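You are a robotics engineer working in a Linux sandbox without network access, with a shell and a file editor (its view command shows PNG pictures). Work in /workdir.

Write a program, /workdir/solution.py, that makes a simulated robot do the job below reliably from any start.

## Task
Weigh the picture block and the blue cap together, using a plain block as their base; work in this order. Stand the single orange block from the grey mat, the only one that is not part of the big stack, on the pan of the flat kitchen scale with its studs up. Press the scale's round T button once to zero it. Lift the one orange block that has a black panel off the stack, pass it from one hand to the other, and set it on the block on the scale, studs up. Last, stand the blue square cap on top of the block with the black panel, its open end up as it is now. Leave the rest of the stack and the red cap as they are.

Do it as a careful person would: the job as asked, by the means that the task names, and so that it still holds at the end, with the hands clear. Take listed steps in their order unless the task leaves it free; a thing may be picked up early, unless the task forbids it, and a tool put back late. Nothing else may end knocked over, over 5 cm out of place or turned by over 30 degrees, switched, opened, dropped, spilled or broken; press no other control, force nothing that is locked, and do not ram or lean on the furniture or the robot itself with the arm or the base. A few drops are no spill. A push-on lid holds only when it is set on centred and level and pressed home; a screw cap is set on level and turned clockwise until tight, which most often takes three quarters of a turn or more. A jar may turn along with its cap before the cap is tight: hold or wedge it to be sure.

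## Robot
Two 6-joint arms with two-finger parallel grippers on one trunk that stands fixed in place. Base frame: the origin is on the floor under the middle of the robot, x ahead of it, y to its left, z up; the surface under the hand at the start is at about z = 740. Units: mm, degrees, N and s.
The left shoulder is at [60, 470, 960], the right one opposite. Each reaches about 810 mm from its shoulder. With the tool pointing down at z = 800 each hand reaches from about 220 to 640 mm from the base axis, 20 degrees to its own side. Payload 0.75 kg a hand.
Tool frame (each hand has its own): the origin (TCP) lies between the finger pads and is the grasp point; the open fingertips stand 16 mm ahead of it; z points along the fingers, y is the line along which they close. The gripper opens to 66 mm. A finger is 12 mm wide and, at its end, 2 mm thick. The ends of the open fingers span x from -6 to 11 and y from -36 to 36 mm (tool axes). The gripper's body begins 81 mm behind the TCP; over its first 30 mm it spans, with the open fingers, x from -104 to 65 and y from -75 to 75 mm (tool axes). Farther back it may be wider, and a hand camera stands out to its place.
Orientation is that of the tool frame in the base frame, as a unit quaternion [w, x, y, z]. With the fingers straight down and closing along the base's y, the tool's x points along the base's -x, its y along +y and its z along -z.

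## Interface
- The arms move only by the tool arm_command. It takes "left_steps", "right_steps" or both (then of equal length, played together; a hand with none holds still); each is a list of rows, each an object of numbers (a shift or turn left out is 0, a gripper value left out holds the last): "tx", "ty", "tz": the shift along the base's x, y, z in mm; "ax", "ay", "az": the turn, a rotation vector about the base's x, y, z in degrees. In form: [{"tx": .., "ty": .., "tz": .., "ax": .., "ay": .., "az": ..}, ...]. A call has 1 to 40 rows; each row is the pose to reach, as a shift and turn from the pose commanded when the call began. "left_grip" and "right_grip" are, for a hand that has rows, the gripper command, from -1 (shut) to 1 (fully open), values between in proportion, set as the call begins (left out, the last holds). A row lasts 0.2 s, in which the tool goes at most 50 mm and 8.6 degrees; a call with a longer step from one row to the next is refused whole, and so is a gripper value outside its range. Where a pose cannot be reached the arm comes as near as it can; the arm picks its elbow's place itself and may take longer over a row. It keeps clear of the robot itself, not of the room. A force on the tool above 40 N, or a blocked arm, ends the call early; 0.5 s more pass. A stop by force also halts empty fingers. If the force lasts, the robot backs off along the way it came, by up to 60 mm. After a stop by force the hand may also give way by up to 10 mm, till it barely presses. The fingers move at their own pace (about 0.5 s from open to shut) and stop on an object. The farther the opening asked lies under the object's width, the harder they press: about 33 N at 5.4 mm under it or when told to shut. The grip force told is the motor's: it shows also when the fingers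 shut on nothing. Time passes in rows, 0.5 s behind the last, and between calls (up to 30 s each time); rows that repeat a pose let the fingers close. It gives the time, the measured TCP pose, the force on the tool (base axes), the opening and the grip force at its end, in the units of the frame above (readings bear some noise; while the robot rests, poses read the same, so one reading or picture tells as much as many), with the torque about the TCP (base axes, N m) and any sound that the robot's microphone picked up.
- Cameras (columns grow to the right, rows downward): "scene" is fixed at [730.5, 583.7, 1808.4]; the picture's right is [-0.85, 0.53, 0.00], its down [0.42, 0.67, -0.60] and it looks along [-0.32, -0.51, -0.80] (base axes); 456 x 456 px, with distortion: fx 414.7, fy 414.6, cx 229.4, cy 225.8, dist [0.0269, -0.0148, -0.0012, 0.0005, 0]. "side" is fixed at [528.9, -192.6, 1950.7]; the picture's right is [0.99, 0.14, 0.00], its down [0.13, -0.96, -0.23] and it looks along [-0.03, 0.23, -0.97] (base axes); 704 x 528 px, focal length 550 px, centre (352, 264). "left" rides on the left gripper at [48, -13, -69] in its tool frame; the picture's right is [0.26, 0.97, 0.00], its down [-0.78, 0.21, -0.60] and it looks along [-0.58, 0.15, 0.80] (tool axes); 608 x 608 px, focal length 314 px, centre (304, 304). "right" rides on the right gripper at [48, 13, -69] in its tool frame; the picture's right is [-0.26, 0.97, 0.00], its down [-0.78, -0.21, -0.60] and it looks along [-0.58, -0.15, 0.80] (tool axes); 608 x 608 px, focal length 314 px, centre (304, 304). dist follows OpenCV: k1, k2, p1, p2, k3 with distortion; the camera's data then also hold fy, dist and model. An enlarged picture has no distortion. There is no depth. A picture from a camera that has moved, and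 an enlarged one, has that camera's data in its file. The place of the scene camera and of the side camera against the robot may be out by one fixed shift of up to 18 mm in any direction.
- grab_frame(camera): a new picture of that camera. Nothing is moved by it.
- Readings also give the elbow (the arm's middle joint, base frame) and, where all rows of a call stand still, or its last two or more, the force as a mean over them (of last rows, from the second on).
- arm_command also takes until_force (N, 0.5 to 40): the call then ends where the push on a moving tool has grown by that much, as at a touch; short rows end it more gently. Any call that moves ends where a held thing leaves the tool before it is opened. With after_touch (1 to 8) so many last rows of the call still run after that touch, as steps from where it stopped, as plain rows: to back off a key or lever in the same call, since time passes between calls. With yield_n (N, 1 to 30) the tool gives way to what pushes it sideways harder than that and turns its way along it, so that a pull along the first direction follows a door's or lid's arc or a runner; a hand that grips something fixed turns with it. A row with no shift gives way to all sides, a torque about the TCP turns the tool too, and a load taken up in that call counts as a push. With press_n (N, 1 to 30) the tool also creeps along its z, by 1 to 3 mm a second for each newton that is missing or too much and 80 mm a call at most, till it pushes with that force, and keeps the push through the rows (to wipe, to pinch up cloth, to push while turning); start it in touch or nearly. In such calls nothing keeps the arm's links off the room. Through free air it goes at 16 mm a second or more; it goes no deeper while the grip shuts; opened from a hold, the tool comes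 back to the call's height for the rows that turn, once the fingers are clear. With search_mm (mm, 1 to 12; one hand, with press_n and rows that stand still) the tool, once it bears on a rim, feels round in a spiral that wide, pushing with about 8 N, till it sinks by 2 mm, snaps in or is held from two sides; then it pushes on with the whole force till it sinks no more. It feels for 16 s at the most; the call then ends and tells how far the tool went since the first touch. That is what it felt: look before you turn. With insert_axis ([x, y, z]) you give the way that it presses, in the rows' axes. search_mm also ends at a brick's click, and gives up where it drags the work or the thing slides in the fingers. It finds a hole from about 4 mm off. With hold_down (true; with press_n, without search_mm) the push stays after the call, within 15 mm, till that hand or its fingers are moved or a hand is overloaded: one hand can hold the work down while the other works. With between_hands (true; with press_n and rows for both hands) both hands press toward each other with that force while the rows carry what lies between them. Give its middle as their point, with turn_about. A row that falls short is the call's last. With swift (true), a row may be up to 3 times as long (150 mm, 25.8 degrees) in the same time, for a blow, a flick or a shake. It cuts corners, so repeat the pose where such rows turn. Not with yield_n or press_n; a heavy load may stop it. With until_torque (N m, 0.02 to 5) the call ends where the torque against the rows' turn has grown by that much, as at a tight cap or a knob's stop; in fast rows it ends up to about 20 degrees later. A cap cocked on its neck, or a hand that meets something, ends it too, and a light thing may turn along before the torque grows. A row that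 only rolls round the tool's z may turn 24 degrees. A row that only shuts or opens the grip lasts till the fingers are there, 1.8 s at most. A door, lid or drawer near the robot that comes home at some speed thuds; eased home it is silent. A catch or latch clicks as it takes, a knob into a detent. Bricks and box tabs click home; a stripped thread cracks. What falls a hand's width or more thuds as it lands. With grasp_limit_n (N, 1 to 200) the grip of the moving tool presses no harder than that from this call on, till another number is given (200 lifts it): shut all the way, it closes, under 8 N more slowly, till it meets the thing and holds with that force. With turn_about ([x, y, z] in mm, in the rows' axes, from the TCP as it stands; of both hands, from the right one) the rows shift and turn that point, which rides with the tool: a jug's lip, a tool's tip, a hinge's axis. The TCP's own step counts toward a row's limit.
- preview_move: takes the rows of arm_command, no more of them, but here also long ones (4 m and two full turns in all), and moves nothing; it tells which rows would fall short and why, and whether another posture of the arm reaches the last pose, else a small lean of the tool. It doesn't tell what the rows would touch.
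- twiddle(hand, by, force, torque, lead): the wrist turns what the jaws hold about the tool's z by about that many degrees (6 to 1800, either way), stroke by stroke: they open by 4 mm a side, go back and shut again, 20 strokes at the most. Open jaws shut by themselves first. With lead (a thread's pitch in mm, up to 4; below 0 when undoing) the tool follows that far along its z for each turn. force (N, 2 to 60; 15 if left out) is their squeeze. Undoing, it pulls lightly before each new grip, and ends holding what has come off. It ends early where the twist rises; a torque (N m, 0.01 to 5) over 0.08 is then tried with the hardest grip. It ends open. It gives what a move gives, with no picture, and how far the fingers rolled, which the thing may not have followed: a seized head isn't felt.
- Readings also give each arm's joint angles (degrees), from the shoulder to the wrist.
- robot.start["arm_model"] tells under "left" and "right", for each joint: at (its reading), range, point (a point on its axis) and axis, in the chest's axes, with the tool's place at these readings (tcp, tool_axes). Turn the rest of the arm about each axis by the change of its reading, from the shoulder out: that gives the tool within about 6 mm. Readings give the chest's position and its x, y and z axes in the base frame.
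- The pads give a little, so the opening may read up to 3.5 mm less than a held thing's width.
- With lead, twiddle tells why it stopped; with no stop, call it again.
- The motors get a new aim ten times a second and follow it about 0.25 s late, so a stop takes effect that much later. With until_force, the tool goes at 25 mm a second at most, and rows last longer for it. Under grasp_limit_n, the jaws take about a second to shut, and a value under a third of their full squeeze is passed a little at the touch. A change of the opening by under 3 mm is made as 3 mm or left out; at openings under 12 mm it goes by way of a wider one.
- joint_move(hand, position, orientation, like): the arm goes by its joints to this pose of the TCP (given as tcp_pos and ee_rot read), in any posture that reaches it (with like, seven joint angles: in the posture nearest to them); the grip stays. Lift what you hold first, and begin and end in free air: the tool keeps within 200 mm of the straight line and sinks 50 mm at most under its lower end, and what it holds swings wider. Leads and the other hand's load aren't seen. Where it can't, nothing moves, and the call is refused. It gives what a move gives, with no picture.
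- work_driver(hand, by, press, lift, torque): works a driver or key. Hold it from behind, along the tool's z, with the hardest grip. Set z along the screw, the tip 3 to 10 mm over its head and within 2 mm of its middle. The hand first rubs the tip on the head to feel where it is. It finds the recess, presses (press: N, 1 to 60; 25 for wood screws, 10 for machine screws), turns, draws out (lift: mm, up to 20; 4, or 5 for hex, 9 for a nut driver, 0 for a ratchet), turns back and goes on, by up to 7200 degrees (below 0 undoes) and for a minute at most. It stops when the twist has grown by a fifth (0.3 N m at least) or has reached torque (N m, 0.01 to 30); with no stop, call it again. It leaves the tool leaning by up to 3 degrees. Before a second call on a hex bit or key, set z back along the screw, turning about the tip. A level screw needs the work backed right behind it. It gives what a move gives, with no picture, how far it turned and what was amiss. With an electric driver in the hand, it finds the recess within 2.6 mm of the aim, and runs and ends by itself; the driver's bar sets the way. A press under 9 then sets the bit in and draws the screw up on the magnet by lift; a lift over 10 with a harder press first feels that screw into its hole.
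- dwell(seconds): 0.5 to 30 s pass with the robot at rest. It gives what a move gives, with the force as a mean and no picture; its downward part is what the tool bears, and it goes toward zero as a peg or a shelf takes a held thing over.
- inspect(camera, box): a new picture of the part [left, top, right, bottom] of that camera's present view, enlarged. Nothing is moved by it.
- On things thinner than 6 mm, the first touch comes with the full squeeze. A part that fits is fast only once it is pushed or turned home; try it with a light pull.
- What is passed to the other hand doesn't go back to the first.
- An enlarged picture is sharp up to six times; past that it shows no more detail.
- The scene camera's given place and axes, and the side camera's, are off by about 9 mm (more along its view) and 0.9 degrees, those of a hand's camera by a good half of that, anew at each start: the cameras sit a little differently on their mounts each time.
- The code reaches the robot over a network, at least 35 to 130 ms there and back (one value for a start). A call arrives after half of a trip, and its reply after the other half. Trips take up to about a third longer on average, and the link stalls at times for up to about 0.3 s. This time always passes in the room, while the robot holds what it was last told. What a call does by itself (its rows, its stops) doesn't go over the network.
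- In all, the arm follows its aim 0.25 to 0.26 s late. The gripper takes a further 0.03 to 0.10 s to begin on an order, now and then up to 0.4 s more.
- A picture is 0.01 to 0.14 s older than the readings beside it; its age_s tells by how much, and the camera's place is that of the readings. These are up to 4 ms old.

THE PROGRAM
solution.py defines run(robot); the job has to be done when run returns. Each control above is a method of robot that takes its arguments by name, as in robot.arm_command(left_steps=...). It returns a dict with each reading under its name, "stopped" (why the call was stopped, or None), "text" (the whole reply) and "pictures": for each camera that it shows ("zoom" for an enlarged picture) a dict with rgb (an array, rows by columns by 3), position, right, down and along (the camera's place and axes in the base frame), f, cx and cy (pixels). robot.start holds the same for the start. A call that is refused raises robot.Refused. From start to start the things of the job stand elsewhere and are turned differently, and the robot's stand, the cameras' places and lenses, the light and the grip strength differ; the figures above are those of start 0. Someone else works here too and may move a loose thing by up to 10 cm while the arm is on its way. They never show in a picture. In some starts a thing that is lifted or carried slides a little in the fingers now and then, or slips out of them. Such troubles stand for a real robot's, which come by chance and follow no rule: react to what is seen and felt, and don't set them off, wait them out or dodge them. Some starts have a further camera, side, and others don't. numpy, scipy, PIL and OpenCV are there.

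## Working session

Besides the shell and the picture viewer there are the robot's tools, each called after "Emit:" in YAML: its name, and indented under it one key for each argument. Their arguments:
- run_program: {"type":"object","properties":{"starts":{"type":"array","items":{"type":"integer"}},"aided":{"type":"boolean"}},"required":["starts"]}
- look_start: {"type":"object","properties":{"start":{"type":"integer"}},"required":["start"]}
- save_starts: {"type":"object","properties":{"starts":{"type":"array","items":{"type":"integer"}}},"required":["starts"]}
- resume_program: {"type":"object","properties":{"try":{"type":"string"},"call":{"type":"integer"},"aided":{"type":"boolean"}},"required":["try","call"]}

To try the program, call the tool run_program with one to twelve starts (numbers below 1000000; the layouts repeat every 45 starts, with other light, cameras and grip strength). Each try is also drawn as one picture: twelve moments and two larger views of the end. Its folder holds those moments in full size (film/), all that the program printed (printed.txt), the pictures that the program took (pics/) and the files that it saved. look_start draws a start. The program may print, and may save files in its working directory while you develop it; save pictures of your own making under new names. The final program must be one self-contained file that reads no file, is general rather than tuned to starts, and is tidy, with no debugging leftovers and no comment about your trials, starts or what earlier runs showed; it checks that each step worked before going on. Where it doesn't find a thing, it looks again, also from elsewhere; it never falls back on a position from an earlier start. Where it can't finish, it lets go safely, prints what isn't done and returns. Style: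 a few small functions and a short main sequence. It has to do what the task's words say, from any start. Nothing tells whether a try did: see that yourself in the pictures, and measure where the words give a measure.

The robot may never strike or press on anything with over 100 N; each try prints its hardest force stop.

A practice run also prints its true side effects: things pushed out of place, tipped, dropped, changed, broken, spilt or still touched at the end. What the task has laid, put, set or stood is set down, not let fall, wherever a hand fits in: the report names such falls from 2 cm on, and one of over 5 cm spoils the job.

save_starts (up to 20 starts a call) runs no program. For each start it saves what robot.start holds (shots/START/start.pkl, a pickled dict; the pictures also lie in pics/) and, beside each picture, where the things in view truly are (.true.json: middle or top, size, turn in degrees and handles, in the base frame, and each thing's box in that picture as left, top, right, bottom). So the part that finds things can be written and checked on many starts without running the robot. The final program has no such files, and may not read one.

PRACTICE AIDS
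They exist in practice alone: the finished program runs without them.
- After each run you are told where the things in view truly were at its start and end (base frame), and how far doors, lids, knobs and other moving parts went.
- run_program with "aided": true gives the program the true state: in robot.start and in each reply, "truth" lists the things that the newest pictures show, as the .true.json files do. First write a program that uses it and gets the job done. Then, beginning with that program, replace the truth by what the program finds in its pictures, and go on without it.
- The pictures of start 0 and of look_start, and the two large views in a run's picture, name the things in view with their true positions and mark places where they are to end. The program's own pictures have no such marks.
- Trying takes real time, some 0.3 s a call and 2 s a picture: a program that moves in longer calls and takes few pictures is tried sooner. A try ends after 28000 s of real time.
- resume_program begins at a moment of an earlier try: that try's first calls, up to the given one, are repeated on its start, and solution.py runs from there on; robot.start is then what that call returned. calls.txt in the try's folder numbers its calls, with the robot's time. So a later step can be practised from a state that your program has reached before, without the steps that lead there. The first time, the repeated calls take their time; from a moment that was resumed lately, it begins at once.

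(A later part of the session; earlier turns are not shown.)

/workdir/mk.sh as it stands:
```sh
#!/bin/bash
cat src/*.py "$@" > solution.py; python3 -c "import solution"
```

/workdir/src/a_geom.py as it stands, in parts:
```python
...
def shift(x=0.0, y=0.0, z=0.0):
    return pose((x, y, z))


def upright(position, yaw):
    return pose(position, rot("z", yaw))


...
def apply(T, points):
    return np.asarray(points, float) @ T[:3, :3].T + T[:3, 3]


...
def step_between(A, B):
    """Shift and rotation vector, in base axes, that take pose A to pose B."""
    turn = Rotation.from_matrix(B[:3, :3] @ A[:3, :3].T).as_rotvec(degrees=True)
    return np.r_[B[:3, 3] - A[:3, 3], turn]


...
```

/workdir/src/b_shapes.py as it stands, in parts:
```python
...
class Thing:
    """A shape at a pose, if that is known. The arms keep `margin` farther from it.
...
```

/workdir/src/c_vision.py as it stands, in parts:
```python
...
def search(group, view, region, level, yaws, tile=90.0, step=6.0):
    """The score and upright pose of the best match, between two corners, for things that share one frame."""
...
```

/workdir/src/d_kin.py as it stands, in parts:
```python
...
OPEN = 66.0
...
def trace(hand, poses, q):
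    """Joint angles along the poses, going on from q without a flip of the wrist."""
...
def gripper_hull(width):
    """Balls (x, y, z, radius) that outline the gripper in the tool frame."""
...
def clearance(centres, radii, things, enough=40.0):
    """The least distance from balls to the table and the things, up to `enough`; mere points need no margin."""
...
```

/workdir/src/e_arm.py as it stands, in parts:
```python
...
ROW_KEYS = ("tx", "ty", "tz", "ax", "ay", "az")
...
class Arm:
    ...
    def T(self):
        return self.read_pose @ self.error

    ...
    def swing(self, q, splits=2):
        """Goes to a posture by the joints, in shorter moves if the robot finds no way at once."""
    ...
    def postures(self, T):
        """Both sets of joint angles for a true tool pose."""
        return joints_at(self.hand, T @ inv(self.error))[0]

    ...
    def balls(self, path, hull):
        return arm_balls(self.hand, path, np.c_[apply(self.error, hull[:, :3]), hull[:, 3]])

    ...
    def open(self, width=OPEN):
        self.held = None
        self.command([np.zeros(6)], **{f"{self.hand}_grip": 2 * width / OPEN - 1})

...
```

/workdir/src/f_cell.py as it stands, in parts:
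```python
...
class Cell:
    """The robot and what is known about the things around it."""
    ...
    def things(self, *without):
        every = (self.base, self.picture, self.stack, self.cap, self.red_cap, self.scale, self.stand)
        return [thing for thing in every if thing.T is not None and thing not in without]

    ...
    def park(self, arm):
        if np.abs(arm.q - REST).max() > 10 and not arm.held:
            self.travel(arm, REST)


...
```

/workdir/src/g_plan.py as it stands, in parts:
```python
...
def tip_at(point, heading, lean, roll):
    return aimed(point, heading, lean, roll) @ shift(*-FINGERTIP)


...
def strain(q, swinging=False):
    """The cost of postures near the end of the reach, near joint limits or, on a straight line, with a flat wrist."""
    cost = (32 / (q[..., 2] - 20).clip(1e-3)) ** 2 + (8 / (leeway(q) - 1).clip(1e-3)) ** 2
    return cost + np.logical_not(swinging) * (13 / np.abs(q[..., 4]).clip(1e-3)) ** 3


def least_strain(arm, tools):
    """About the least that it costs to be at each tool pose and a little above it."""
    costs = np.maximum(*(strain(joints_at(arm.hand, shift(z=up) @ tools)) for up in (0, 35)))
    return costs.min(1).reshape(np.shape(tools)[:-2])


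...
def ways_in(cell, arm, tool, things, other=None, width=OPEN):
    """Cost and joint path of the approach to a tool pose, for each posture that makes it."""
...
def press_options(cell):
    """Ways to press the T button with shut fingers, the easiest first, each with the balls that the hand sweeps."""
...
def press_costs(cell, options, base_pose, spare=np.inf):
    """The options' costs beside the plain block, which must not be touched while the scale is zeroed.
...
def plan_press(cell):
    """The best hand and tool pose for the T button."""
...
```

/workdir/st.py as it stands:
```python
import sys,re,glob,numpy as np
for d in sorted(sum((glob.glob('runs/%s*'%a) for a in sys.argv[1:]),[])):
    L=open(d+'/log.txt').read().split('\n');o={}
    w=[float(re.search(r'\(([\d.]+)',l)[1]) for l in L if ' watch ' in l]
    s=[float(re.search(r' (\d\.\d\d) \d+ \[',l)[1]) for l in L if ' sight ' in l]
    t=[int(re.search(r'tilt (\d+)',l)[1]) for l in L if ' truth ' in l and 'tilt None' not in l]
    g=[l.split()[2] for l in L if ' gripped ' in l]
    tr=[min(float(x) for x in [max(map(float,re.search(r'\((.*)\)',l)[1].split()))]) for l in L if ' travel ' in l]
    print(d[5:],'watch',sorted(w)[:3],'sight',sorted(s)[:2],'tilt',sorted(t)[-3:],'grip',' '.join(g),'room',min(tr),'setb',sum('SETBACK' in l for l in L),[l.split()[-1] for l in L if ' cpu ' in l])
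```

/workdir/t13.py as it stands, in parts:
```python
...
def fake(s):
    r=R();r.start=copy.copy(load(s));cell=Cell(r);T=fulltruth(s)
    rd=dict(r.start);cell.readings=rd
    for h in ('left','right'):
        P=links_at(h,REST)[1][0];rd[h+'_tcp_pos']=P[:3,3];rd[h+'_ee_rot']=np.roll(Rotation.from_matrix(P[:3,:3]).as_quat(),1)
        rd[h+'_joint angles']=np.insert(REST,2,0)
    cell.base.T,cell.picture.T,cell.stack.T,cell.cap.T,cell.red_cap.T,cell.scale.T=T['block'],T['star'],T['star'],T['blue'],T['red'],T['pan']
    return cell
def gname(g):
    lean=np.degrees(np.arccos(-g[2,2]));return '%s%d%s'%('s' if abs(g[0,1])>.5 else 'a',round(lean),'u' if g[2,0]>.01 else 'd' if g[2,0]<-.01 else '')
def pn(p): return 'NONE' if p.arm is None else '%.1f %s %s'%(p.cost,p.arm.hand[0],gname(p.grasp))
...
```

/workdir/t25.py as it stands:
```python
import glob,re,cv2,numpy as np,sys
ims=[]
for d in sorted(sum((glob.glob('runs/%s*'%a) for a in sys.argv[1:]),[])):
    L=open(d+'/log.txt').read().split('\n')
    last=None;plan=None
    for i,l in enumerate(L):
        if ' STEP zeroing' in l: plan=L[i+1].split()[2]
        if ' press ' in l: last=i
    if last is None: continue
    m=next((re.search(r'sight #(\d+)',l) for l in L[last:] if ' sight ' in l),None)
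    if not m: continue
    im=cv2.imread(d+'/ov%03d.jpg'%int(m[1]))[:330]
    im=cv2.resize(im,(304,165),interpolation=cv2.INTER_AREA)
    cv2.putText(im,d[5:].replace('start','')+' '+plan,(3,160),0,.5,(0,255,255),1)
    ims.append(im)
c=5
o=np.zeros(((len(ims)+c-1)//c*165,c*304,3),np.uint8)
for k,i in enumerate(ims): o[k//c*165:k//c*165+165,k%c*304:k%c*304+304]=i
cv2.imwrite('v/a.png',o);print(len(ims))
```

```bash
cd /workdir; for d in runs/054*; do echo $d $(grep -h " inks " $d/log.txt | cut -d' ' -f3- | sed 's/inks//' | tr '\n' ';'); done; python3 st.py 054; grep -n -B8 -A22 "no way to carry" runs/054_start56/log.txt | cut -c1-220; python3 t25.py 054
```

```text
runs/054_start115 True (0.00 0.00);True (0.23 0.17);True (0.39 0.26);True (0.00 0.00);True (0.00 0.00);
runs/054_start12 True (0.00 0.00);False (0.44 0.41);False (0.42 0.14);False (0.00 0.00);False (0.00 0.00);
runs/054_start25 True (0.00 0.00);True (0.39 0.13);False (0.42 0.00);False (0.00 0.00);False (0.00 0.00);
runs/054_start46 True (0.00 0.00);True (0.29 0.28);True (0.32 0.27);True (0.00 0.00);True (0.00 0.00);
runs/054_start52 True (0.12 0.00); True (0.42 0.24);True (0.31 0.25);True (0.00 0.00);True (0.00 0.00);
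runs/054_start56 True (0.00 0.00); True (0.43 0.32); True (0.42 0.32); True (0.00 0.00); True (0.00 0.00);
runs/054_start57 True (0.00 0.00); True (0.44 0.26); True (0.44 0.25);True (0.00 0.00);True (0.00 0.00);
runs/054_start58 True (0.00 0.00);True (0.25 0.00);True (0.33 0.08);True (0.00 0.00);True (0.00 0.00);
runs/054_start61 True (0.00 0.00); True (0.29 0.25); True (0.32 0.26); True (0.00 0.00); True (0.00 0.00);
runs/054_start68 False (0.00 0.00); True (0.32 0.27); False (0.64 0.01); True (0.00 0.00); True (0.00 0.00);
054_start115 watch [0.79, 0.81, 0.87] sight [0.71, 0.73] tilt [5, 6, 8] grip 53.20 52.80 53.20 51.90 52.80 52.80 52.80 52.80 7.00 room 35.0 setb 3 ['94.61']
054_start12 watch [0.85, 0.88, 0.89] sight [0.79, 0.8] tilt [4, 4, 5] grip 52.70 52.30 53.10 7.10 room 35.0 setb 0 ['47.79']
054_start25 watch [0.79, 0.8, 0.81] sight [0.68, 0.73] tilt [4, 8, 11] grip 53.10 53.40 53.10 52.80 51.30 53.10 7.20 room -1.91 setb 2 ['77.70']
054_start46 watch [0.85, 0.85, 0.86] sight [0.67, 0.76] tilt [3, 10, 13] grip 53.40 53.10 52.20 7.40 room 35.0 setb 0 ['41.90']
054_start52 watch [0.83, 0.85, 0.85] sight [0.0, 0.85] tilt [3, 4, 7] grip 53.20 52.30 53.00 7.10 room 35.0 setb 1 ['45.96']
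054_start56 watch [0.92, 0.94, 0.94] sight [0.68, 0.91] tilt [8, 8, 31] grip 52.60 53.00 53.00 7.00 room 25.86 setb 1 ['37.97']
054_start57 watch [0.88, 0.88, 0.89] sight [0.0, 0.81] tilt [4, 4, 9] grip 53.20 52.90 53.20 7.00 room 29.28 setb 1 ['51.38']
054_start58 watch [0.86, 0.87, 0.87] sight [0.71, 0.81] tilt [5, 11, 21] grip 53.10 53.10 53.10 7.00 room 28.23 setb 0 ['112.17']
054_start61 watch [0.87, 0.9, 0.9] sight [0.41, 0.66] tilt [3, 5, 8] grip 53.30 53.00 52.50 7.30 room 35.0 setb 0 ['44.61']
054_start68 watch [0.92, 0.94, 0.95] sight [0.84, 0.85] tilt [4, 4, 5] grip 51.70 52.60 53.10 7.20 room 35.0 setb 0 ['69.29']
91-114.0 sight #27 picture block 0.99 99 [-4.4  3.6 -2.8 -1.6  1.   1.2]
92-118.8 locate picture block (0.93 0.93 0.82 0.93 0.93 0.93 0.82)
93-118.8 sight #28 picture block 0.93 99 [ 1.7 -2.1  0.8  0.8  0.2 -0.1]
94-130.3 gripped 53.00 33.00 [ 0.1  0.6 -4.8  0.1  0.  -0.2] [ 0.4  0.9 -4.9  0.2 -0.2 -0. ]
95-133.7 carry 2.85 [-23.6  16.9  79.7  33.   32.5 141.5] [-39.1  30.1  91.8 103.5 -30.6  98. ] 1.39 z [232 228  78  96  97  81]
96-138.5 locate picture block (0.96)
97-138.5 watch #30 picture block (0.96) [-18.3   5.9  -7.5   3.4  11.4   0. ] 7.30
98-138.5 truth picture block (670.00 95.00 887.00) -105.00 tilt 8 | est [663.5  93.8 887.8] -15.21 7.30
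99:138.5 SETBACK there is no way to carry the picture block ((block (364.00 215.00 821.00) 0.00 0) (star block (670.00 95.00 886.00) -105.00 8) (cap marker (372.00 -134.00 787.00) 63.00 0) (block (693.00 283.00 860.00) -
100-138.5 locate plain block (0.99)
101-138.5 recheck plain block [ 0.1 -0.4  0.1 -0.   0.  -0.1]
102-138.5 locate blue cap (0.80)
103-138.5 recheck blue cap [-0.4  0.5 -0.2  0.   0.   1. ]
104-138.5 locate red cap (0.94)
105-138.5 recheck red cap [-0.   0.2  0.  -0.  -0.   0.3]
106-138.5 locate scale (0.96)
107-138.5 recheck scale [-0.  -0.4  0.1 -0.   0.   0. ]
108-138.5 STEP passing the picture block on to the plain block
109-138.5 carry 2.01 [-39.3  36.5  78.2  72.7  21.4  97.8] [-39.5  49.4  63.9  94.8 -33.3 100.6] 1.23 z [84 86 86 84 78 68]
110-138.5 locate picture block (0.95)
111-138.5 watch #32 picture block (0.95) [-1.8  0.1 -0.2  0.2  0.3 -0.3] 7.61
112-138.5 truth picture block (670.00 95.00 886.00) -105.00 tilt 8 | est [662.   93.7 887.6] -15.45 7.61
113-138.5 carry 2.03 [-39.3  36.5  78.2  72.7  21.4  97.8] [-39.5  49.6  63.7  94.1 -33.1 101. ] 1.29 z [84 85 86 83 77 67]
114-147.5 locate picture block (0.99)
115-147.5 watch #34 picture block (0.99) [-2.1 -1.4 -1.9  1.9  0.9  0.1] 3.75
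116-147.5 truth picture block (543.00 -110.00 845.00) -165.00 tilt 4 | est [ 535.1 -111.9  845.2] -75.39 3.75
117-149.5 locate picture block (0.98)
118-149.5 watch #36 picture block (0.98) [-0.3  0.4 -1.9  0.4  0.1  0.1] 0.16
119-149.5 truth picture block (546.00 -110.00 868.00) -165.00 tilt 0 | est [ 539.4 -111.   867.3] -75.00 0.16
120-149.5 plan picture block 5.09 right [ 2.6 51.9 47.3 68.2 98.3 76.9] [357.3 213.1 860.1] False
121-149.5 travel right (35 35 35 35) 35
10
```

View /workdir/v/a.png

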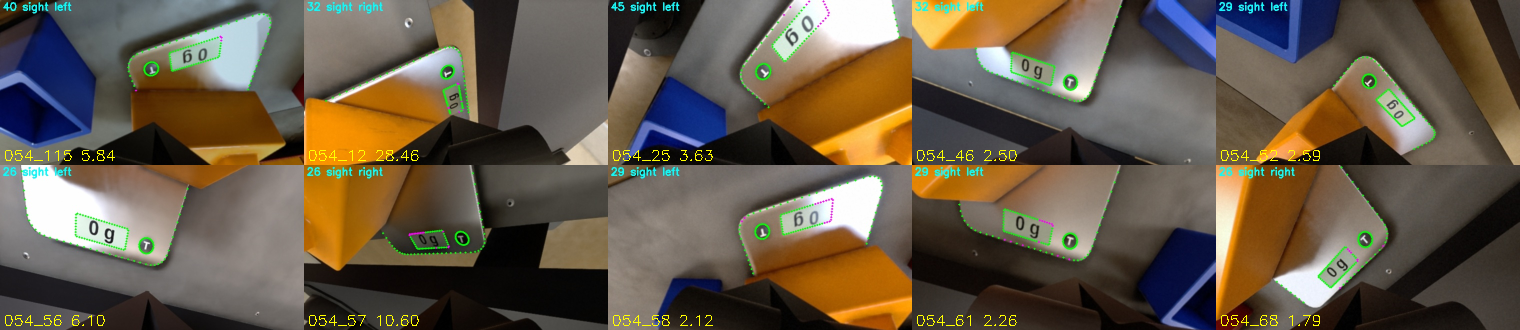

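```bash
cd /workdir && grep -n -A12 "STEP zeroing" runs/054_start12/log.txt | cut -c1-160; grep "truth plain" runs/054_start12/log.txt | tail -1; echo; grep -n -B6 -A8 "tilt 31" runs/054_start56/log.txt | cut -c1-200; echo;  grep -n -B6 -A6 "tilt 21" runs/054_start58/log.txt | cut -c1-200; echo; grep -n -B8 -A4 -E "travel.*-1.91" runs/054_start25/log.txt | cut -c1-220
```

```text
62: 91.1 STEP zeroing the scale
63- 91.1 plan 28.46 [ 51.7  16.4 109.1  44.5  49.3 -66. ]
64- 98.7 travel right (35 35 35 35) 35
65-101.5 locate scale (0.27 0.88 0.26 0.92 0.26 0.89 0.33)
66-101.5 sight #30 scale 0.92 99 [-2.  -0.1 -3.  -1.  -1.7  5.1]
67-101.5 inks False (0.44 0.41)
68-101.5 ink False
69-104.8 locate scale (0.99)
70-104.8 sight #31 scale 0.99 99 [-0.9 -1.7 -0.8  0.9 -0.  -0.1]
71-104.8 inks False (0.42 0.14)
72-104.8 ink False
73-111.3 press [-0.1  0.1  5.9 -0.   0.  -0.1] (-5.10 -9.90 6.80) False
74-112.1 press [-0.2  0.6  4.  -0.   0.  -0.1] (-5.00 -11.50 6.40) False
 91.1 truth plain block (335.00 62.00 821.00) 40.00 tilt 0 | est [332.1  55.4 821.7] -50.80 0.03

171-218.7 sight #57 blue cap 0.98 99 [ 2.6 -1.   0.2 -0.2  0.2 -0.3]
172-226.3 gripped 7.00 33.00 [-0.4  0.2 -1.   0.3  0.3  0.2] [-0.2  0.1 -0.4  0.4  0.5  0.3]
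173-229.0 carry 7.58 [ -68.1   50.4   56.1 -138.8  -46.6  -61.8] [ -22.6   -6.8   97.3  -36.6   62.8 -117.7] 0.71 z [ 48 122 229 306 338 332 304]
174-232.4 REFUSED left 2 [ -53.    33.4   66.7 -114.9  -10.5  -71.3] [-44.7  21.   77.3 -86.4   9.6 -90.5]
175-236.5 locate blue cap (0.98)
176-236.5 watch #59 blue cap (0.98) [-3.2 -0.7 -1.5  1.2  0.7  0.5] 30.48
177:236.5 truth blue cap (451.00 15.00 1121.00) 24.00 tilt 31 | est [ 444.    15.  1122.2] 23.40 30.48
178-236.5 carry 0.54 [ -37.1   11.8   83.3  -69.3   27.9 -100.6] [ -21.5   -6.6   97.5  -38.7   62.8 -115.5] 27.90 z [341 341 324 309 297 291]
179-240.7 witness 1.25 [  94.4   10.5  114.6 -116.2   57.8  -47.2]
180-240.7 travel right (35 35 35 35) 35
181-244.6 locate picture block (0.91 0.91 0.91 0.91 0.24 0.91 0.91)
182-244.6 sight #60 picture block 0.91 99 [-1.7 -3.8  0.4 -1.5 -3.2 -0.3]
183-244.6 locate blue cap (0.98)
184-244.6 watch #63 blue cap (0.98 0.93 0.85 0.87) [-0.2 -0.4 -1.9 -0.4 -0.5 -0.2] 1.13
185-244.6 truth blue cap (362.00 218.00 1086.00) 15.00 tilt 1 | est [ 354.   216.9 1086.7] 14.60 1.13

158-256.6 locate blue cap (1.00)
159-256.6 sight #58 blue cap 1.00 99 [-1.1 -3.6 -1.1  1.  -0.2 -0.6]
160-262.2 gripped 7.00 33.00 [ 0.1  0.4 -0.7  0.1  0.2 -0.1] [ 0.5  0.7 -1.2  0.5  0.5  0.2]
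161-264.0 carry 6.12 [ -68.    41.8   74.3 -135.1  -42.   -76. ] [ -33.1   -5.    95.1  -29.8   58.9 -134.2] 0.06 z [ 37 100 196 272 310 312 296]
162-266.4 locate blue cap (1.00)
163-266.4 watch #60 blue cap (1.00) [-2.2 -3.5 -0.7 -0.6 -0.9 -0.8] 21.94
164:266.4 truth blue cap (450.00 -60.00 932.00) -31.00 tilt 21 | est [447.8 -57.  931.7] 54.77 21.94
165-266.4 carry 5.88 [ -61.3   33.8   76.4 -116.7  -22.7  -85.8] [ -33.5   -4.2   93.6  -27.9   59.4 -136.2] 0.84 z [148 195 262 303 317 310 295]
166-274.9 witness 1.24 [  86.4    5.7  121.6 -124.5   53.3  -41. ]
167-274.9 travel right (35 35 35 35) 35
168-279.9 locate picture block (0.97)
169-279.9 sight #61 picture block 0.97 99 [-16.9  11.8  -0.6  -3.2  -4.7   3. ]
170-279.9 locate blue cap (0.98)

165-247.6 truth picture block (466.00 -116.00 867.00) -164.00 tilt 1 | est [ 469.8 -110.8  869.5] -74.56 0.28
166-247.6 plan picture block 5.88 right [ 3.1 36.2 76.  66.8 93.3 65.2] [413.4 248.5 860.9] False
167-247.6 travel right (35 35 35 35) 35
168-251.3 locate picture block (0.96 0.96 0.96 0.96 0.96 0.96 0.96)
169-251.3 sight #60 picture block 0.96 99 [ 3.6  5.8 -2.6 -0.7  1.9  3. ]
170-253.8 locate picture block (0.99)
171-253.8 sight #61 picture block 0.99 99 [-1.1  2.8  1.3 -0.2 -0.2  0.2]
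172-261.9 gripped 51.30 29.40 [-0.6  0.4 -2.9  0.3  0.2  0.5] [-0.4  0.5 -3.2  0.3  0.2  0.5]
173:265.3 travel left (-1.91 -1.91 -1.91 -1.91) -1.91
174-270.7 carry 5.51 [13.7 39.1 86.3 74.6 77.8 55.1] [ 62.   43.6  51.8  20.   14.6 157.1] 14.58 z [ 62 150 235 235 235 235]
175-274.8 locate picture block (0.83)
176-274.8 watch #63 picture block (0.83) [  0.3  -0.4 -15.7  -1.7  -0.7  -0.6] 2.69
177-274.8 truth picture block (455.00 -2.00 1015.00) -176.00 tilt 3 | est [ 459.6    4.  1015.1] -86.43 2.69
```

```bash
cd /workdir && grep -n -E "STEP|SETBACK|BLOCKED|down|lost|REFUSED|carry|plan |truth pic" runs/054_start115/log.txt | cut -c1-210 | sed -n 12,80p
```

```text
115:144.2 STEP passing the picture block on to the plain block
116:144.2 plan picture block 14.19 left [-12.2   5.8  90.1  15.8  30.3 160.8] [ 470. -110.  805.] False
123:166.6 carry 2.75 [-10.9  22.3  72.1  16.1  31.1 164.2] [-46.3  37.8  78.5 116.3 -24.5  81.7] 0.88 z [231 228 108 102 114 104  73]
126:170.7 truth picture block (723.00 194.00 889.00) -99.00 tilt 5 | est [726.9 187.4 891.3] -8.89 4.73
127:170.7 carry 1.77 [-30.   36.8  77.1  68.5  21.2 105.5] [-44.7  38.1  83.5  84.9 -26.6 111.6] 0.29 z [88 87 84 80 75 70 64]
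130:175.9 truth picture block (469.00 -100.00 850.00) -165.00 tilt 4 | est [ 471.2 -109.   852.2] -75.00 3.30
133:178.4 truth picture block (469.00 -99.00 866.00) -164.00 tilt 1 | est [ 471.4 -108.5  867.5] -74.73 1.00
134:178.4 plan picture block 7.18 right [ 3.  36.8 76.5 67.7 93.1 63.8] [400.9 244.7 860.7] False
142:200.0 carry 0.39 [14.9 40.8 84.4 78.1 77.6 53.2] [ 26.6  16.9 126.4 135.6  41.7  22.7] 41.73 z [62 64 65 67 68 69]
145:200.0 truth picture block (469.00 -97.00 865.00) -164.00 tilt 2 | est [ 471.8 -106.8  867. ] -74.23 1.55
146:200.0 carry 0.39 [14.9 40.8 84.4 78.1 77.6 53.2] [ 26.8  16.8 126.9 136.5  41.8  22.2] 41.80 z [63 63 65 66 68 69]
149:205.7 truth picture block (481.00 -109.00 876.00) 150.00 tilt 2 | est [ 483.2 -118.3  876.6] -120.42 2.54
152:208.4 truth picture block (472.00 -110.00 841.00) 150.00 tilt 1 | est [ 474.9 -119.2  842.9] -119.77 1.01
153:210.9 down [ 2.5  1.5  2.3  0.5 -1.  -0. ] (-10.10 -6.50 10.00)
156:210.9 truth picture block (473.00 -111.00 804.00) 150.00 tilt 0 | est [ 476.1 -119.9  805.6] -120.06 0.80
159:215.6 truth picture block (473.00 -111.00 803.00) 150.00 tilt 0 | est [ 475.2 -120.3  805.3] -120.03 0.12
163:220.6 truth picture block (473.00 -111.00 803.00) 150.00 tilt 0 | est [ 475.2 -120.4  805.6] -120.00 0.22
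164:220.6 plan picture block 7.56 right [ 12.    7.5 142.6 118.3  52.4  27.6] [400.9 244.7 860.7] False
171:242.2 lost picture block [ 478.5 -121.6  789.3] 0.00 52.80 stopped in row 7 (right hand): the held thing left the tool; the commanded pose is now the measured one
172:242.2 SETBACK the picture block slipped out of the right hand ((block (398.00 253.00 821.00) 160.00 0) (star block (468.00 -116.00 803.00) 151.00 0) (cap marker (257.00 87.00 787.00) -178.00 0))
185:250.7 STEP passing the picture block on to the plain block
186:250.7 plan picture block 9.52 right [ 10.3   7.5 143.  115.8  53.7  28. ] [400.9 244.7 860.7] False
193:278.6 carry 8.31 [ 26.2  15.9 129.1 132.8  40.2  25.4] [ 63.3  43.   52.9   9.4  15.7 168.1] 6.96 z [ 65 140 190 190 190 190]
196:282.4 truth picture block (457.00 -48.00 984.00) 153.00 tilt 3 | est [458.1 -57.6 986.7] -117.57 2.34
197:282.4 carry 5.09 [ 36.6   4.1 114.5 103.7  20.5  65.1] [ 62.9  43.4  51.3  11.9  16.1 167.2] 16.05 z [183 191 189 187 186 187 190]
204:293.5 truth picture block (406.00 246.00 967.00) 158.00 tilt 4 | est [408.5 237.7 969.9] -111.60 4.97
207:297.0 truth picture block (392.00 255.00 961.00) 161.00 tilt 1 | est [394.2 246.5 963.9] -108.67 0.61
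210:301.5 truth picture block (399.00 251.00 954.00) 160.00 tilt 1 | est [401.4 243.2 957.9] -110.20 0.54
213:305.9 truth picture block (396.00 253.00 959.00) 161.00 tilt 0 | est [398.8 245.4 961.5] -109.26 0.34
214:308.5 down [-0.2 -0.5  6.5  0.7 -0.6  0.1] (0.10 0.80 0.70)
217:308.5 truth picture block (396.00 256.00 940.00) 161.00 tilt 4 | est [396.  246.6 941.3] -109.26 3.59
218:308.5 SETBACK the picture block does not sit down ((block (399.00 256.00 821.00) 161.00 0) (star block (396.00 256.00 940.00) 161.00 4) (cap marker (257.00 87.00 787.00) -178.00 0) (cap marker (390.00 487.0
228:314.4 STEP passing the picture block on to the plain block
229:314.4 carry 7.72 [ 63.1  45.2  58.9  70.5   3.9 108.9] [ 29.3  25.1 112.8 101.8  54.7  43.8] 3.90 z [155 245 245 245 186  70]
232:314.4 truth picture block (395.00 255.00 953.00) 161.00 tilt 1 | est [397.6 247.6 954.6] -109.68 1.35
233:314.4 carry 7.59 [ 63.1  45.2  58.9  70.5   3.9 108.9] [ 29.1  25.3 113.4 103.6  56.3  42.5] 3.90 z [151 241 241 241 184  70]
236:331.2 truth picture block (391.00 -33.00 901.00) -179.00 tilt 5 | est [392.9 -41.  903.1] -88.78 3.44
239:335.7 truth picture block (398.00 -31.00 840.00) 180.00 tilt 1 | est [400.4 -40.1 840.8] -90.24 1.34
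240:337.9 down [-0.9  1.7  1.4  0.7 -0.4  0.1] (-9.80 -7.00 6.40)
243:337.9 truth picture block (397.00 -29.00 805.00) -180.00 tilt 1 | est [399.  -38.9 806.3] -89.98 1.17
246:342.6 truth picture block (396.00 -30.00 803.00) -179.00 tilt 0 | est [397.4 -39.6 804.1] -89.36 0.06
250:346.2 truth picture block (396.00 -30.00 803.00) -179.00 tilt 0 | est [397.4 -39.6 804.2] -89.53 0.12
251:346.2 plan picture block 7.44 right [ 14.1  20.4 120.3  87.2  66.1  42.2] [400.9 244.7 860.7] False
258:369.8 carry 12.91 [ 29.9  24.4 113.3 100.2  51.5  43.1] [ 63.1  44.   50.6   9.1  16.1 167.9] 16.09 z [ 63 120 206 235 235 235 213]
261:373.1 truth picture block (404.00 7.00 1020.00) 177.00 tilt 8 | est [ 406.    -1.6 1022.6] -93.54 8.34
262:373.1 carry 10.94 [36.2 10.4 96.5 76.6 44.3 84.7] [ 62.5  42.5  56.4  45.8   6.4 133.1] 6.44 z [219 264 264 264 264 190]
269:383.1 truth picture block (402.00 250.00 976.00) 159.00 tilt 2 | est [404.1 239.1 978.6] -111.26 3.13
272:387.3 truth picture block (394.00 260.00 969.00) 162.00 tilt 3 | est [396.1 248.9 969.9] -108.90 2.17
275:388.6 truth picture block (401.00 254.00 955.00) 160.00 tilt 0 | est [401.3 243.2 957.2] -109.75 0.51
278:393.0 truth picture block (397.00 256.00 957.00) 160.00 tilt 1 | est [398.4 245.2 959.3] -109.81 0.47
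279:399.4 down [ 0.3 -2.4  9.3  0.7 -0.3 -0.1] (-0.30 2.40 3.10)
282:399.4 truth picture block (403.00 256.00 942.00) 160.00 tilt 4 | est [404.7 244.8 944.6] -110.46 3.28
283:399.4 SETBACK the picture block does not sit down ((block (399.00 256.00 821.00) 160.00 0) (star block (403.00 256.00 942.00) 160.00 4) (cap marker (257.00 87.00 787.00) -178.00 0) (cap marker (390.00 487.0
293:405.1 STEP passing the picture block on to the plain block
294:405.1 carry 10.82 [ 62.4  45.7  59.1 105.6   4.9  73.8] [ 43.1  42.4  81.6 140.4  22.5  33.8] 4.95 z [156 201 201 201 175  96]
297:405.1 truth picture block (401.00 257.00 956.00) 160.00 tilt 2 | est [403.3 249.2 957.8] -110.05 1.36
298:405.1 carry 11.09 [ 62.4  45.7  59.1 105.6   4.9  73.8] [ 42.9  42.4  82.  143.1  23.5  31.2] 4.95 z [154 196 192 192 196 121]
301:420.9 truth picture block (547.00 88.00 890.00) 151.00 tilt 2 | est [549.9  79.8 893.6] -119.31 1.45
304:425.5 truth picture block (545.00 88.00 836.00) 150.00 tilt 1 | est [548.6  79.  838.5] -120.05 0.30
307:428.0 truth picture block (547.00 89.00 839.00) 150.00 tilt 1 | est [550.7  80.4 841.5] -120.02 0.28
308:430.4 down [-1.3  0.7  4.7  0.4 -0.5  0.3] (-12.10 -10.70 7.60)
311:430.4 truth picture block (545.00 88.00 807.00) 150.00 tilt 2 | est [547.2  78.9 807.3] -119.93 2.25
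314:434.7 truth picture block (544.00 88.00 803.00) 150.00 tilt 0 | est [547.3  79.5 804.5] -120.12 0.13
318:440.2 truth picture block (544.00 88.00 803.00) 150.00 tilt 0 | est [547.4  79.4 804.6] -120.01 0.25
319:440.2 plan picture block 7.82 right [ 38.6  27.1 107.8 137.8  30.5  30.2] [400.9 244.7 860.7] False
326:466.1 carry 4.25 [ 43.8  40.1  82.2 133.1  16.5  40.6] [ 63.1  42.7  52.9  11.4  16.  167.2] 10.96 z [ 74 132 190 190 190]
329:466.1 truth picture block (545.00 90.00 875.00) 151.00 tilt 1 | est [547.6  82.  877.4] -119.50 1.10
330:466.1 carry 4.56 [ 43.8  40.1  82.2 133.1  16.5  40.6] [ 63.   42.5  53.   11.2  16.1 167.9] 11.02 z [ 73 132 190 190 190]
337:475.2 truth picture block (406.00 243.00 979.00) 158.00 tilt 4 | est [407.3 231.9 981.6] -112.04 4.55
```

```bash
cd /workdir && grep "map #" runs/054_start12/log.txt | cut -c1-300; cat > t27.py <<'E'
from t13 import *
c=fake(12);print(c.scale.T[:3,3])
c.scale.T=upright((295.3,43.7,740.9),0)
for xy,yaw in (((332.1,55.4),-50.8),((332.1,43.4),-61),((326,55),-50.8)):
  c.base.T=upright((*xy,759),yaw)
  options=press_options(c);costs=press_costs(c,options,c.base.T);print(len(options))
  for k in np.argsort(costs)[:6]:
    p,b=options[k];up=(0,0,500)
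    tool=c.scale.T@p.grasp
    print(p.arm.hand,gname(p.grasp),'head %d'%np.degrees(np.arctan2(tool[1,2],tool[0,2])),'%.1f %.1f'%(p.cost,costs[k]),'strain %.1f'%least_strain(p.arm,tool[None])[0],[ '%s %.0f'%(t.name,clearance(b[0]+up,b[1],[Thing('',t.shape,shift(*up)@t.T)],200)) for t in (c.base,c.stand)],[round(w[0],1) for w in ways_in(c,p.arm,tool,c.things(c.scale),width=0.)])
  p=plan_press(c);print('PLAN',pn(p))
E
python3 t27.py
```

```text
 22.1 map #4 plain block ((1.00 484) (0.83 360) (0.84 317) (0.77 288) (0.88 416)) ([ 659.4 -217.9  740.3] [740.8 271.4 898.9] [ 299.4 -278.3  739.6] [306.2 263.9 738.8] [295.2  43.8 741. ])
[298.  50. 740.]
762
right s35d head 119 9.6 10.8 strain 0.2 ['plain block 21', 'stand 35'] [np.float64(8.6), np.float64(8.6)]
right s35u head 119 11.8 12.4 strain 0.2 ['plain block 26', 'stand 34'] [np.float64(10.8), np.float64(10.8)]
right a35d head 119 17.4 17.9 strain 0.2 ['plain block 36', 'stand 33'] [np.float64(19.4), np.float64(16.4)]
right s35u head 119 16.6 19.2 strain 0.2 ['plain block 17', 'stand 34'] [np.float64(15.6), np.float64(15.6)]
right s35u head 119 31.8 33.7 strain 0.2 ['plain block 18', 'stand 33'] [np.float64(30.8), np.float64(30.8)]
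right a25d head 119 74.4 74.9 strain 0.3 ['plain block 34', 'stand 32'] [np.float64(73.9), np.float64(73.9)]
PLAN 19.4 r s35d
762
right a35d head 119 17.4 18.6 strain 0.2 ['plain block 21', 'stand 33'] [np.float64(19.4), np.float64(16.4)]
right a25d head 119 74.4 75.6 strain 0.3 ['plain block 21', 'stand 32'] [np.float64(73.9), np.float64(73.9)]
right a35 head 119 177.0 178.3 strain 0.2 ['plain block 20', 'stand 31'] [np.float64(201.2), np.float64(176.0)]
right a35 head 90 inf inf strain 1.1 ['plain block 49', 'stand 13'] []
right s35d head 90 inf inf strain 1.1 ['plain block 48', 'stand 10'] []
right s35d head 90 inf inf strain 1.1 ['plain block 38', 'stand 13'] []
PLAN 35.0 r a35d
762
right s35d head 119 9.6 12.8 strain 0.2 ['plain block 16', 'stand 35'] [np.float64(8.6), np.float64(8.6)]
right s35u head 119 11.8 12.9 strain 0.2 ['plain block 21', 'stand 34'] [np.float64(10.8), np.float64(10.8)]
right a35d head 119 17.4 17.9 strain 0.2 ['plain block 31', 'stand 33'] [np.float64(19.4), np.float64(16.4)]
right s35u head 119 16.6 30.9 strain 0.2 ['plain block 12', 'stand 34'] [np.float64(15.6), np.float64(15.6)]
right s35u head 119 31.8 38.9 strain 0.2 ['plain block 13', 'stand 33'] [np.float64(30.8), np.float64(30.8)]
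right a25d head 119 74.4 74.9 strain 0.3 ['plain block 29', 'stand 32'] [np.float64(73.9), np.float64(73.9)]
PLAN 21.4 r s35d
```

```bash
cd /workdir && cat > x_e2.py <<'E'
def run(robot):
    cell=Cell(robot);CELL[0]=cell
    cell.park(cell.left);cell.park(cell.right)
    arm=cell.right;arm.open(0.0)
    for heading,lean,roll in ((120,5,0),(120,5,90),(120,25,180),(150,15,180),(180,15,180),(180,25,90)):
        top=tip_at((260,-5,900),heading,lean,roll)
        qs=arm.postures(top);q=qs[np.argmin(strain(qs))]
        try: arm.swing(q)
        except Exception as e: print('no',e);continue
        xs=list(range(230,160,-5))
        T=[tip_at((260,-5,775),heading,lean,roll)]+[tip_at((x,-5,761),heading,lean,roll) for x in xs]
        r=robot.preview_move(right_steps=[dict(zip(ROW_KEYS,map(float,step_between(arm.read_pose,t)))) for t in T])
        h=gripper_hull(0.)
        print(heading,lean,roll,[int(clearance(apply(t,h[:,:3])+(0,0,500),h[:,3],[Thing('',cell.stand.shape,shift(z=500))],200)) for t in T])
        print(r['text'][:600])
E
./mk.sh x_dev.py x_e2.py
```

```text
(no output)
```

Emit:
run_program:
  starts: [12]
  aided: true

```text
start 12: the program ran to its end; ended at 15 s after 15 calls; force stops 0; side effects: none; picture: runs/055_start12/film.png
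truly, at the start (base frame, mm): block middle [666.0, -207.0, 803.0], turned 88.0 degrees; scale pan top [316.0, 50.0, 758.0], turned -90.0 degrees; star block middle [744.0, 283.0, 962.0], turned -93.0 degrees; cap marker middle [306.0, -272.0, 787.0], turned 85.0 degrees; cap marker middle [308.0, 270.0, 787.0], turned -90.0 degrees
truly, at the end (base frame, mm): block middle [666.0, -207.0, 803.0], turned 88.0 degrees; scale pan top [316.0, 50.0, 758.0], turned -90.0 degrees; scale tare button middle [212.0, -5.0, 759.0], slid to -0.0 (shut 0.0, open 2.0); star block middle [744.0, 283.0, 962.0], turned -93.0 degrees; cap marker middle [306.0, -272.0, 787.0], turned 85.0 degrees; scale middle [298.0, 50.0, 749.0], turned -90.0 degrees; cap marker middle [308.0, 270.0, 787.0], turned -90.0 degrees
truly, parts that move: scale tare button slides from 0 (shut) to 2 (open) mm: -0 at the start, -0 to -0 on the way, -0 at the end
120 5 0 [69, 37, 32, 27, 22, 17, 13, 9, 6, 6, 5, 0, -4, -9, -14]
right hand would fall short: row 7, 8, 9, 10, 11, 12, 13, 14, 15 (row 7: the arm would meet the robot's body; short by 7.0 mm and 0.0 degrees; no clear posture reaches the last pose from here)
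120 5 90 [70, 42, 38, 33, 28, 23, 19, 14, 10, 7, 6, 2, -2, -7, -12]
right hand would fall short: row 8, 9, 10, 11, 12, 13, 14, 15 (row 8: the arm would meet the robot's body; short by 6.0 mm and 0.0 degrees; no clear posture reaches the last pose from here)
120 25 180 [81, 49, 44, 39, 34, 29, 24, 19, 15, 10, 7, 6, 1, -3, -8]
right hand would fall short: row 11, 12, 13, 14, 15 (row 11: the arm would meet the robot's body; short by 6.0 mm and 0.0 degrees; no clear posture reaches the last pose from here)
150 15 180 [84, 52, 47, 42, 37, 32, 27, 22, 18, 13, 9, 6, 1, -3, -8]
right hand would fall short: row 10, 11, 12, 13, 14, 15 (row 10: the arm would meet the robot's body; short by 6.0 mm and 0.0 degrees; no clear posture reaches the last pose from here)
180 15 180 [89, 59, 54, 49, 44, 39, 34, 29, 24, 19, 14, 9, 4, 0, -5]
right hand would fall short: row 12, 13, 14, 15 (row 12: the arm would meet the robot's body; short by 5.0 mm and 0.0 degrees; no clear posture reaches the last pose from here)
180 25 90 [92, 62, 57, 52, 47, 42, 37, 32, 27, 22, 17, 12, 7, 2, -2]
right hand would fall short: row 14, 15 (row 14: the arm would meet the robot's body; short by 7.0 mm and 0.0 degrees; no clear posture reaches the last pose from here)
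```

```bash
cd /workdir && cat > x_e2.py <<'E'
import re
def run(robot):
    cell=Cell(robot);CELL[0]=cell
    cell.park(cell.left);cell.park(cell.right)
    arm=cell.right
    for xy,heading,lean,roll in (((250,0),60,70,180),((250,0),60,70,0),((250,0),60,70,90),((230,-60),90,60,180),((230,-60),90,45,0),((230,-60),90,45,90),((200,-100),90,20,0),((200,-100),90,20,90),((200,-100),90,20,180),((200,-100),90,20,270),((300,0),45,85,180),((300,0),45,85,0)):
        top=tip_at((*xy,930),heading,lean,roll)
        qs=arm.postures(top);q=qs[np.argmin(strain(qs))]
        try: arm.swing(q)
        except Exception as e: print('no',str(e)[:80]);continue
        T=[tip_at((*xy,z),heading,lean,roll) for z in range(900,740,-5)]
        r=robot.preview_move(right_steps=[dict(zip(ROW_KEYS,map(float,step_between(arm.read_pose,t)))) for t in T])
        h=gripper_hull(OPEN);Q=trace('right',T,q)
        cl=[]
        for qq in Q:
            c,rr=arm.balls(qq,h);cl.append(int(clearance(c+(0,0,500),rr,[Thing('',cell.stand.shape,shift(z=500))],200)))
        m=re.search(r'\(row (\d+): ([^;]*)',r['text'])
        print(xy,heading,lean,roll,(cl[max(int(m[1])-2,0):int(m[1])],m[1],m[2]) if m else ('ok',min(cl)))
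E
./mk.sh x_dev.py x_e2.py
```

```text
(no output)
```

Emit:
run_program:
  starts: [11]
  aided: true

```text
start 11: the program ran to its end; ended at 40 s after 27 calls; force stops 0; side effects: none; picture: runs/056_start11/film.png
truly, at the start (base frame, mm): block middle [554.0, -173.0, 803.0], turned -9.0 degrees; scale pan top [348.0, 214.0, 758.0], turned -90.0 degrees; scale tare button middle [244.0, 159.0, 759.0], slid to -0.0 (shut 0.0, open 2.0); star block middle [694.0, 283.0, 962.0], turned -93.0 degrees; cap marker middle [372.0, -134.0, 787.0], turned 63.0 degrees
truly, at the end (base frame, mm): block middle [554.0, -173.0, 803.0], turned -9.0 degrees; scale pan top [348.0, 214.0, 758.0], turned -90.0 degrees; scale tare button middle [244.0, 159.0, 759.0], slid to -0.0 (shut 0.0, open 2.0); star block middle [694.0, 283.0, 962.0], turned -93.0 degrees; cap marker middle [372.0, -134.0, 787.0], turned 63.0 degrees; scale middle [330.0, 214.0, 749.0], turned -90.0 degrees
truly, parts that move: scale tare button slides from 0 (shut) to 2 (open) mm: -0 at the start, -0 to -0 on the way, -0 at the end
(250, 0) 60 70 180 ([29], '1', "the arm would meet the robot's body")
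(250, 0) 60 70 0 ([26, 22], '12', "the arm would meet the robot's body")
(250, 0) 60 70 90 ([28, 23], '9', "the arm would meet the robot's body")
(230, -60) 90 60 180 ([24, 19], '18', "the arm would meet the robot's body")
(230, -60) 90 45 0 ([17, 13], '23', "the arm would meet the robot's body")
(230, -60) 90 45 90 ([3, 2], '32', "the arm would meet the robot's body")
(200, -100) 90 20 0 ([15, 10], '18', "the arm would meet the robot's body")
(200, -100) 90 20 90 ([21, 20], '25', "the arm would meet the robot's body")
(200, -100) 90 20 180 ([20, 15], '17', "the arm would meet the robot's body")
(200, -100) 90 20 270 ([22, 21], '22', "the arm would meet the robot's body")
(300, 0) 45 85 180 ([14], '1', "the arm would meet the robot's body")
(300, 0) 45 85 0 ([16, 11], '14', "the arm would meet the robot's body")
```

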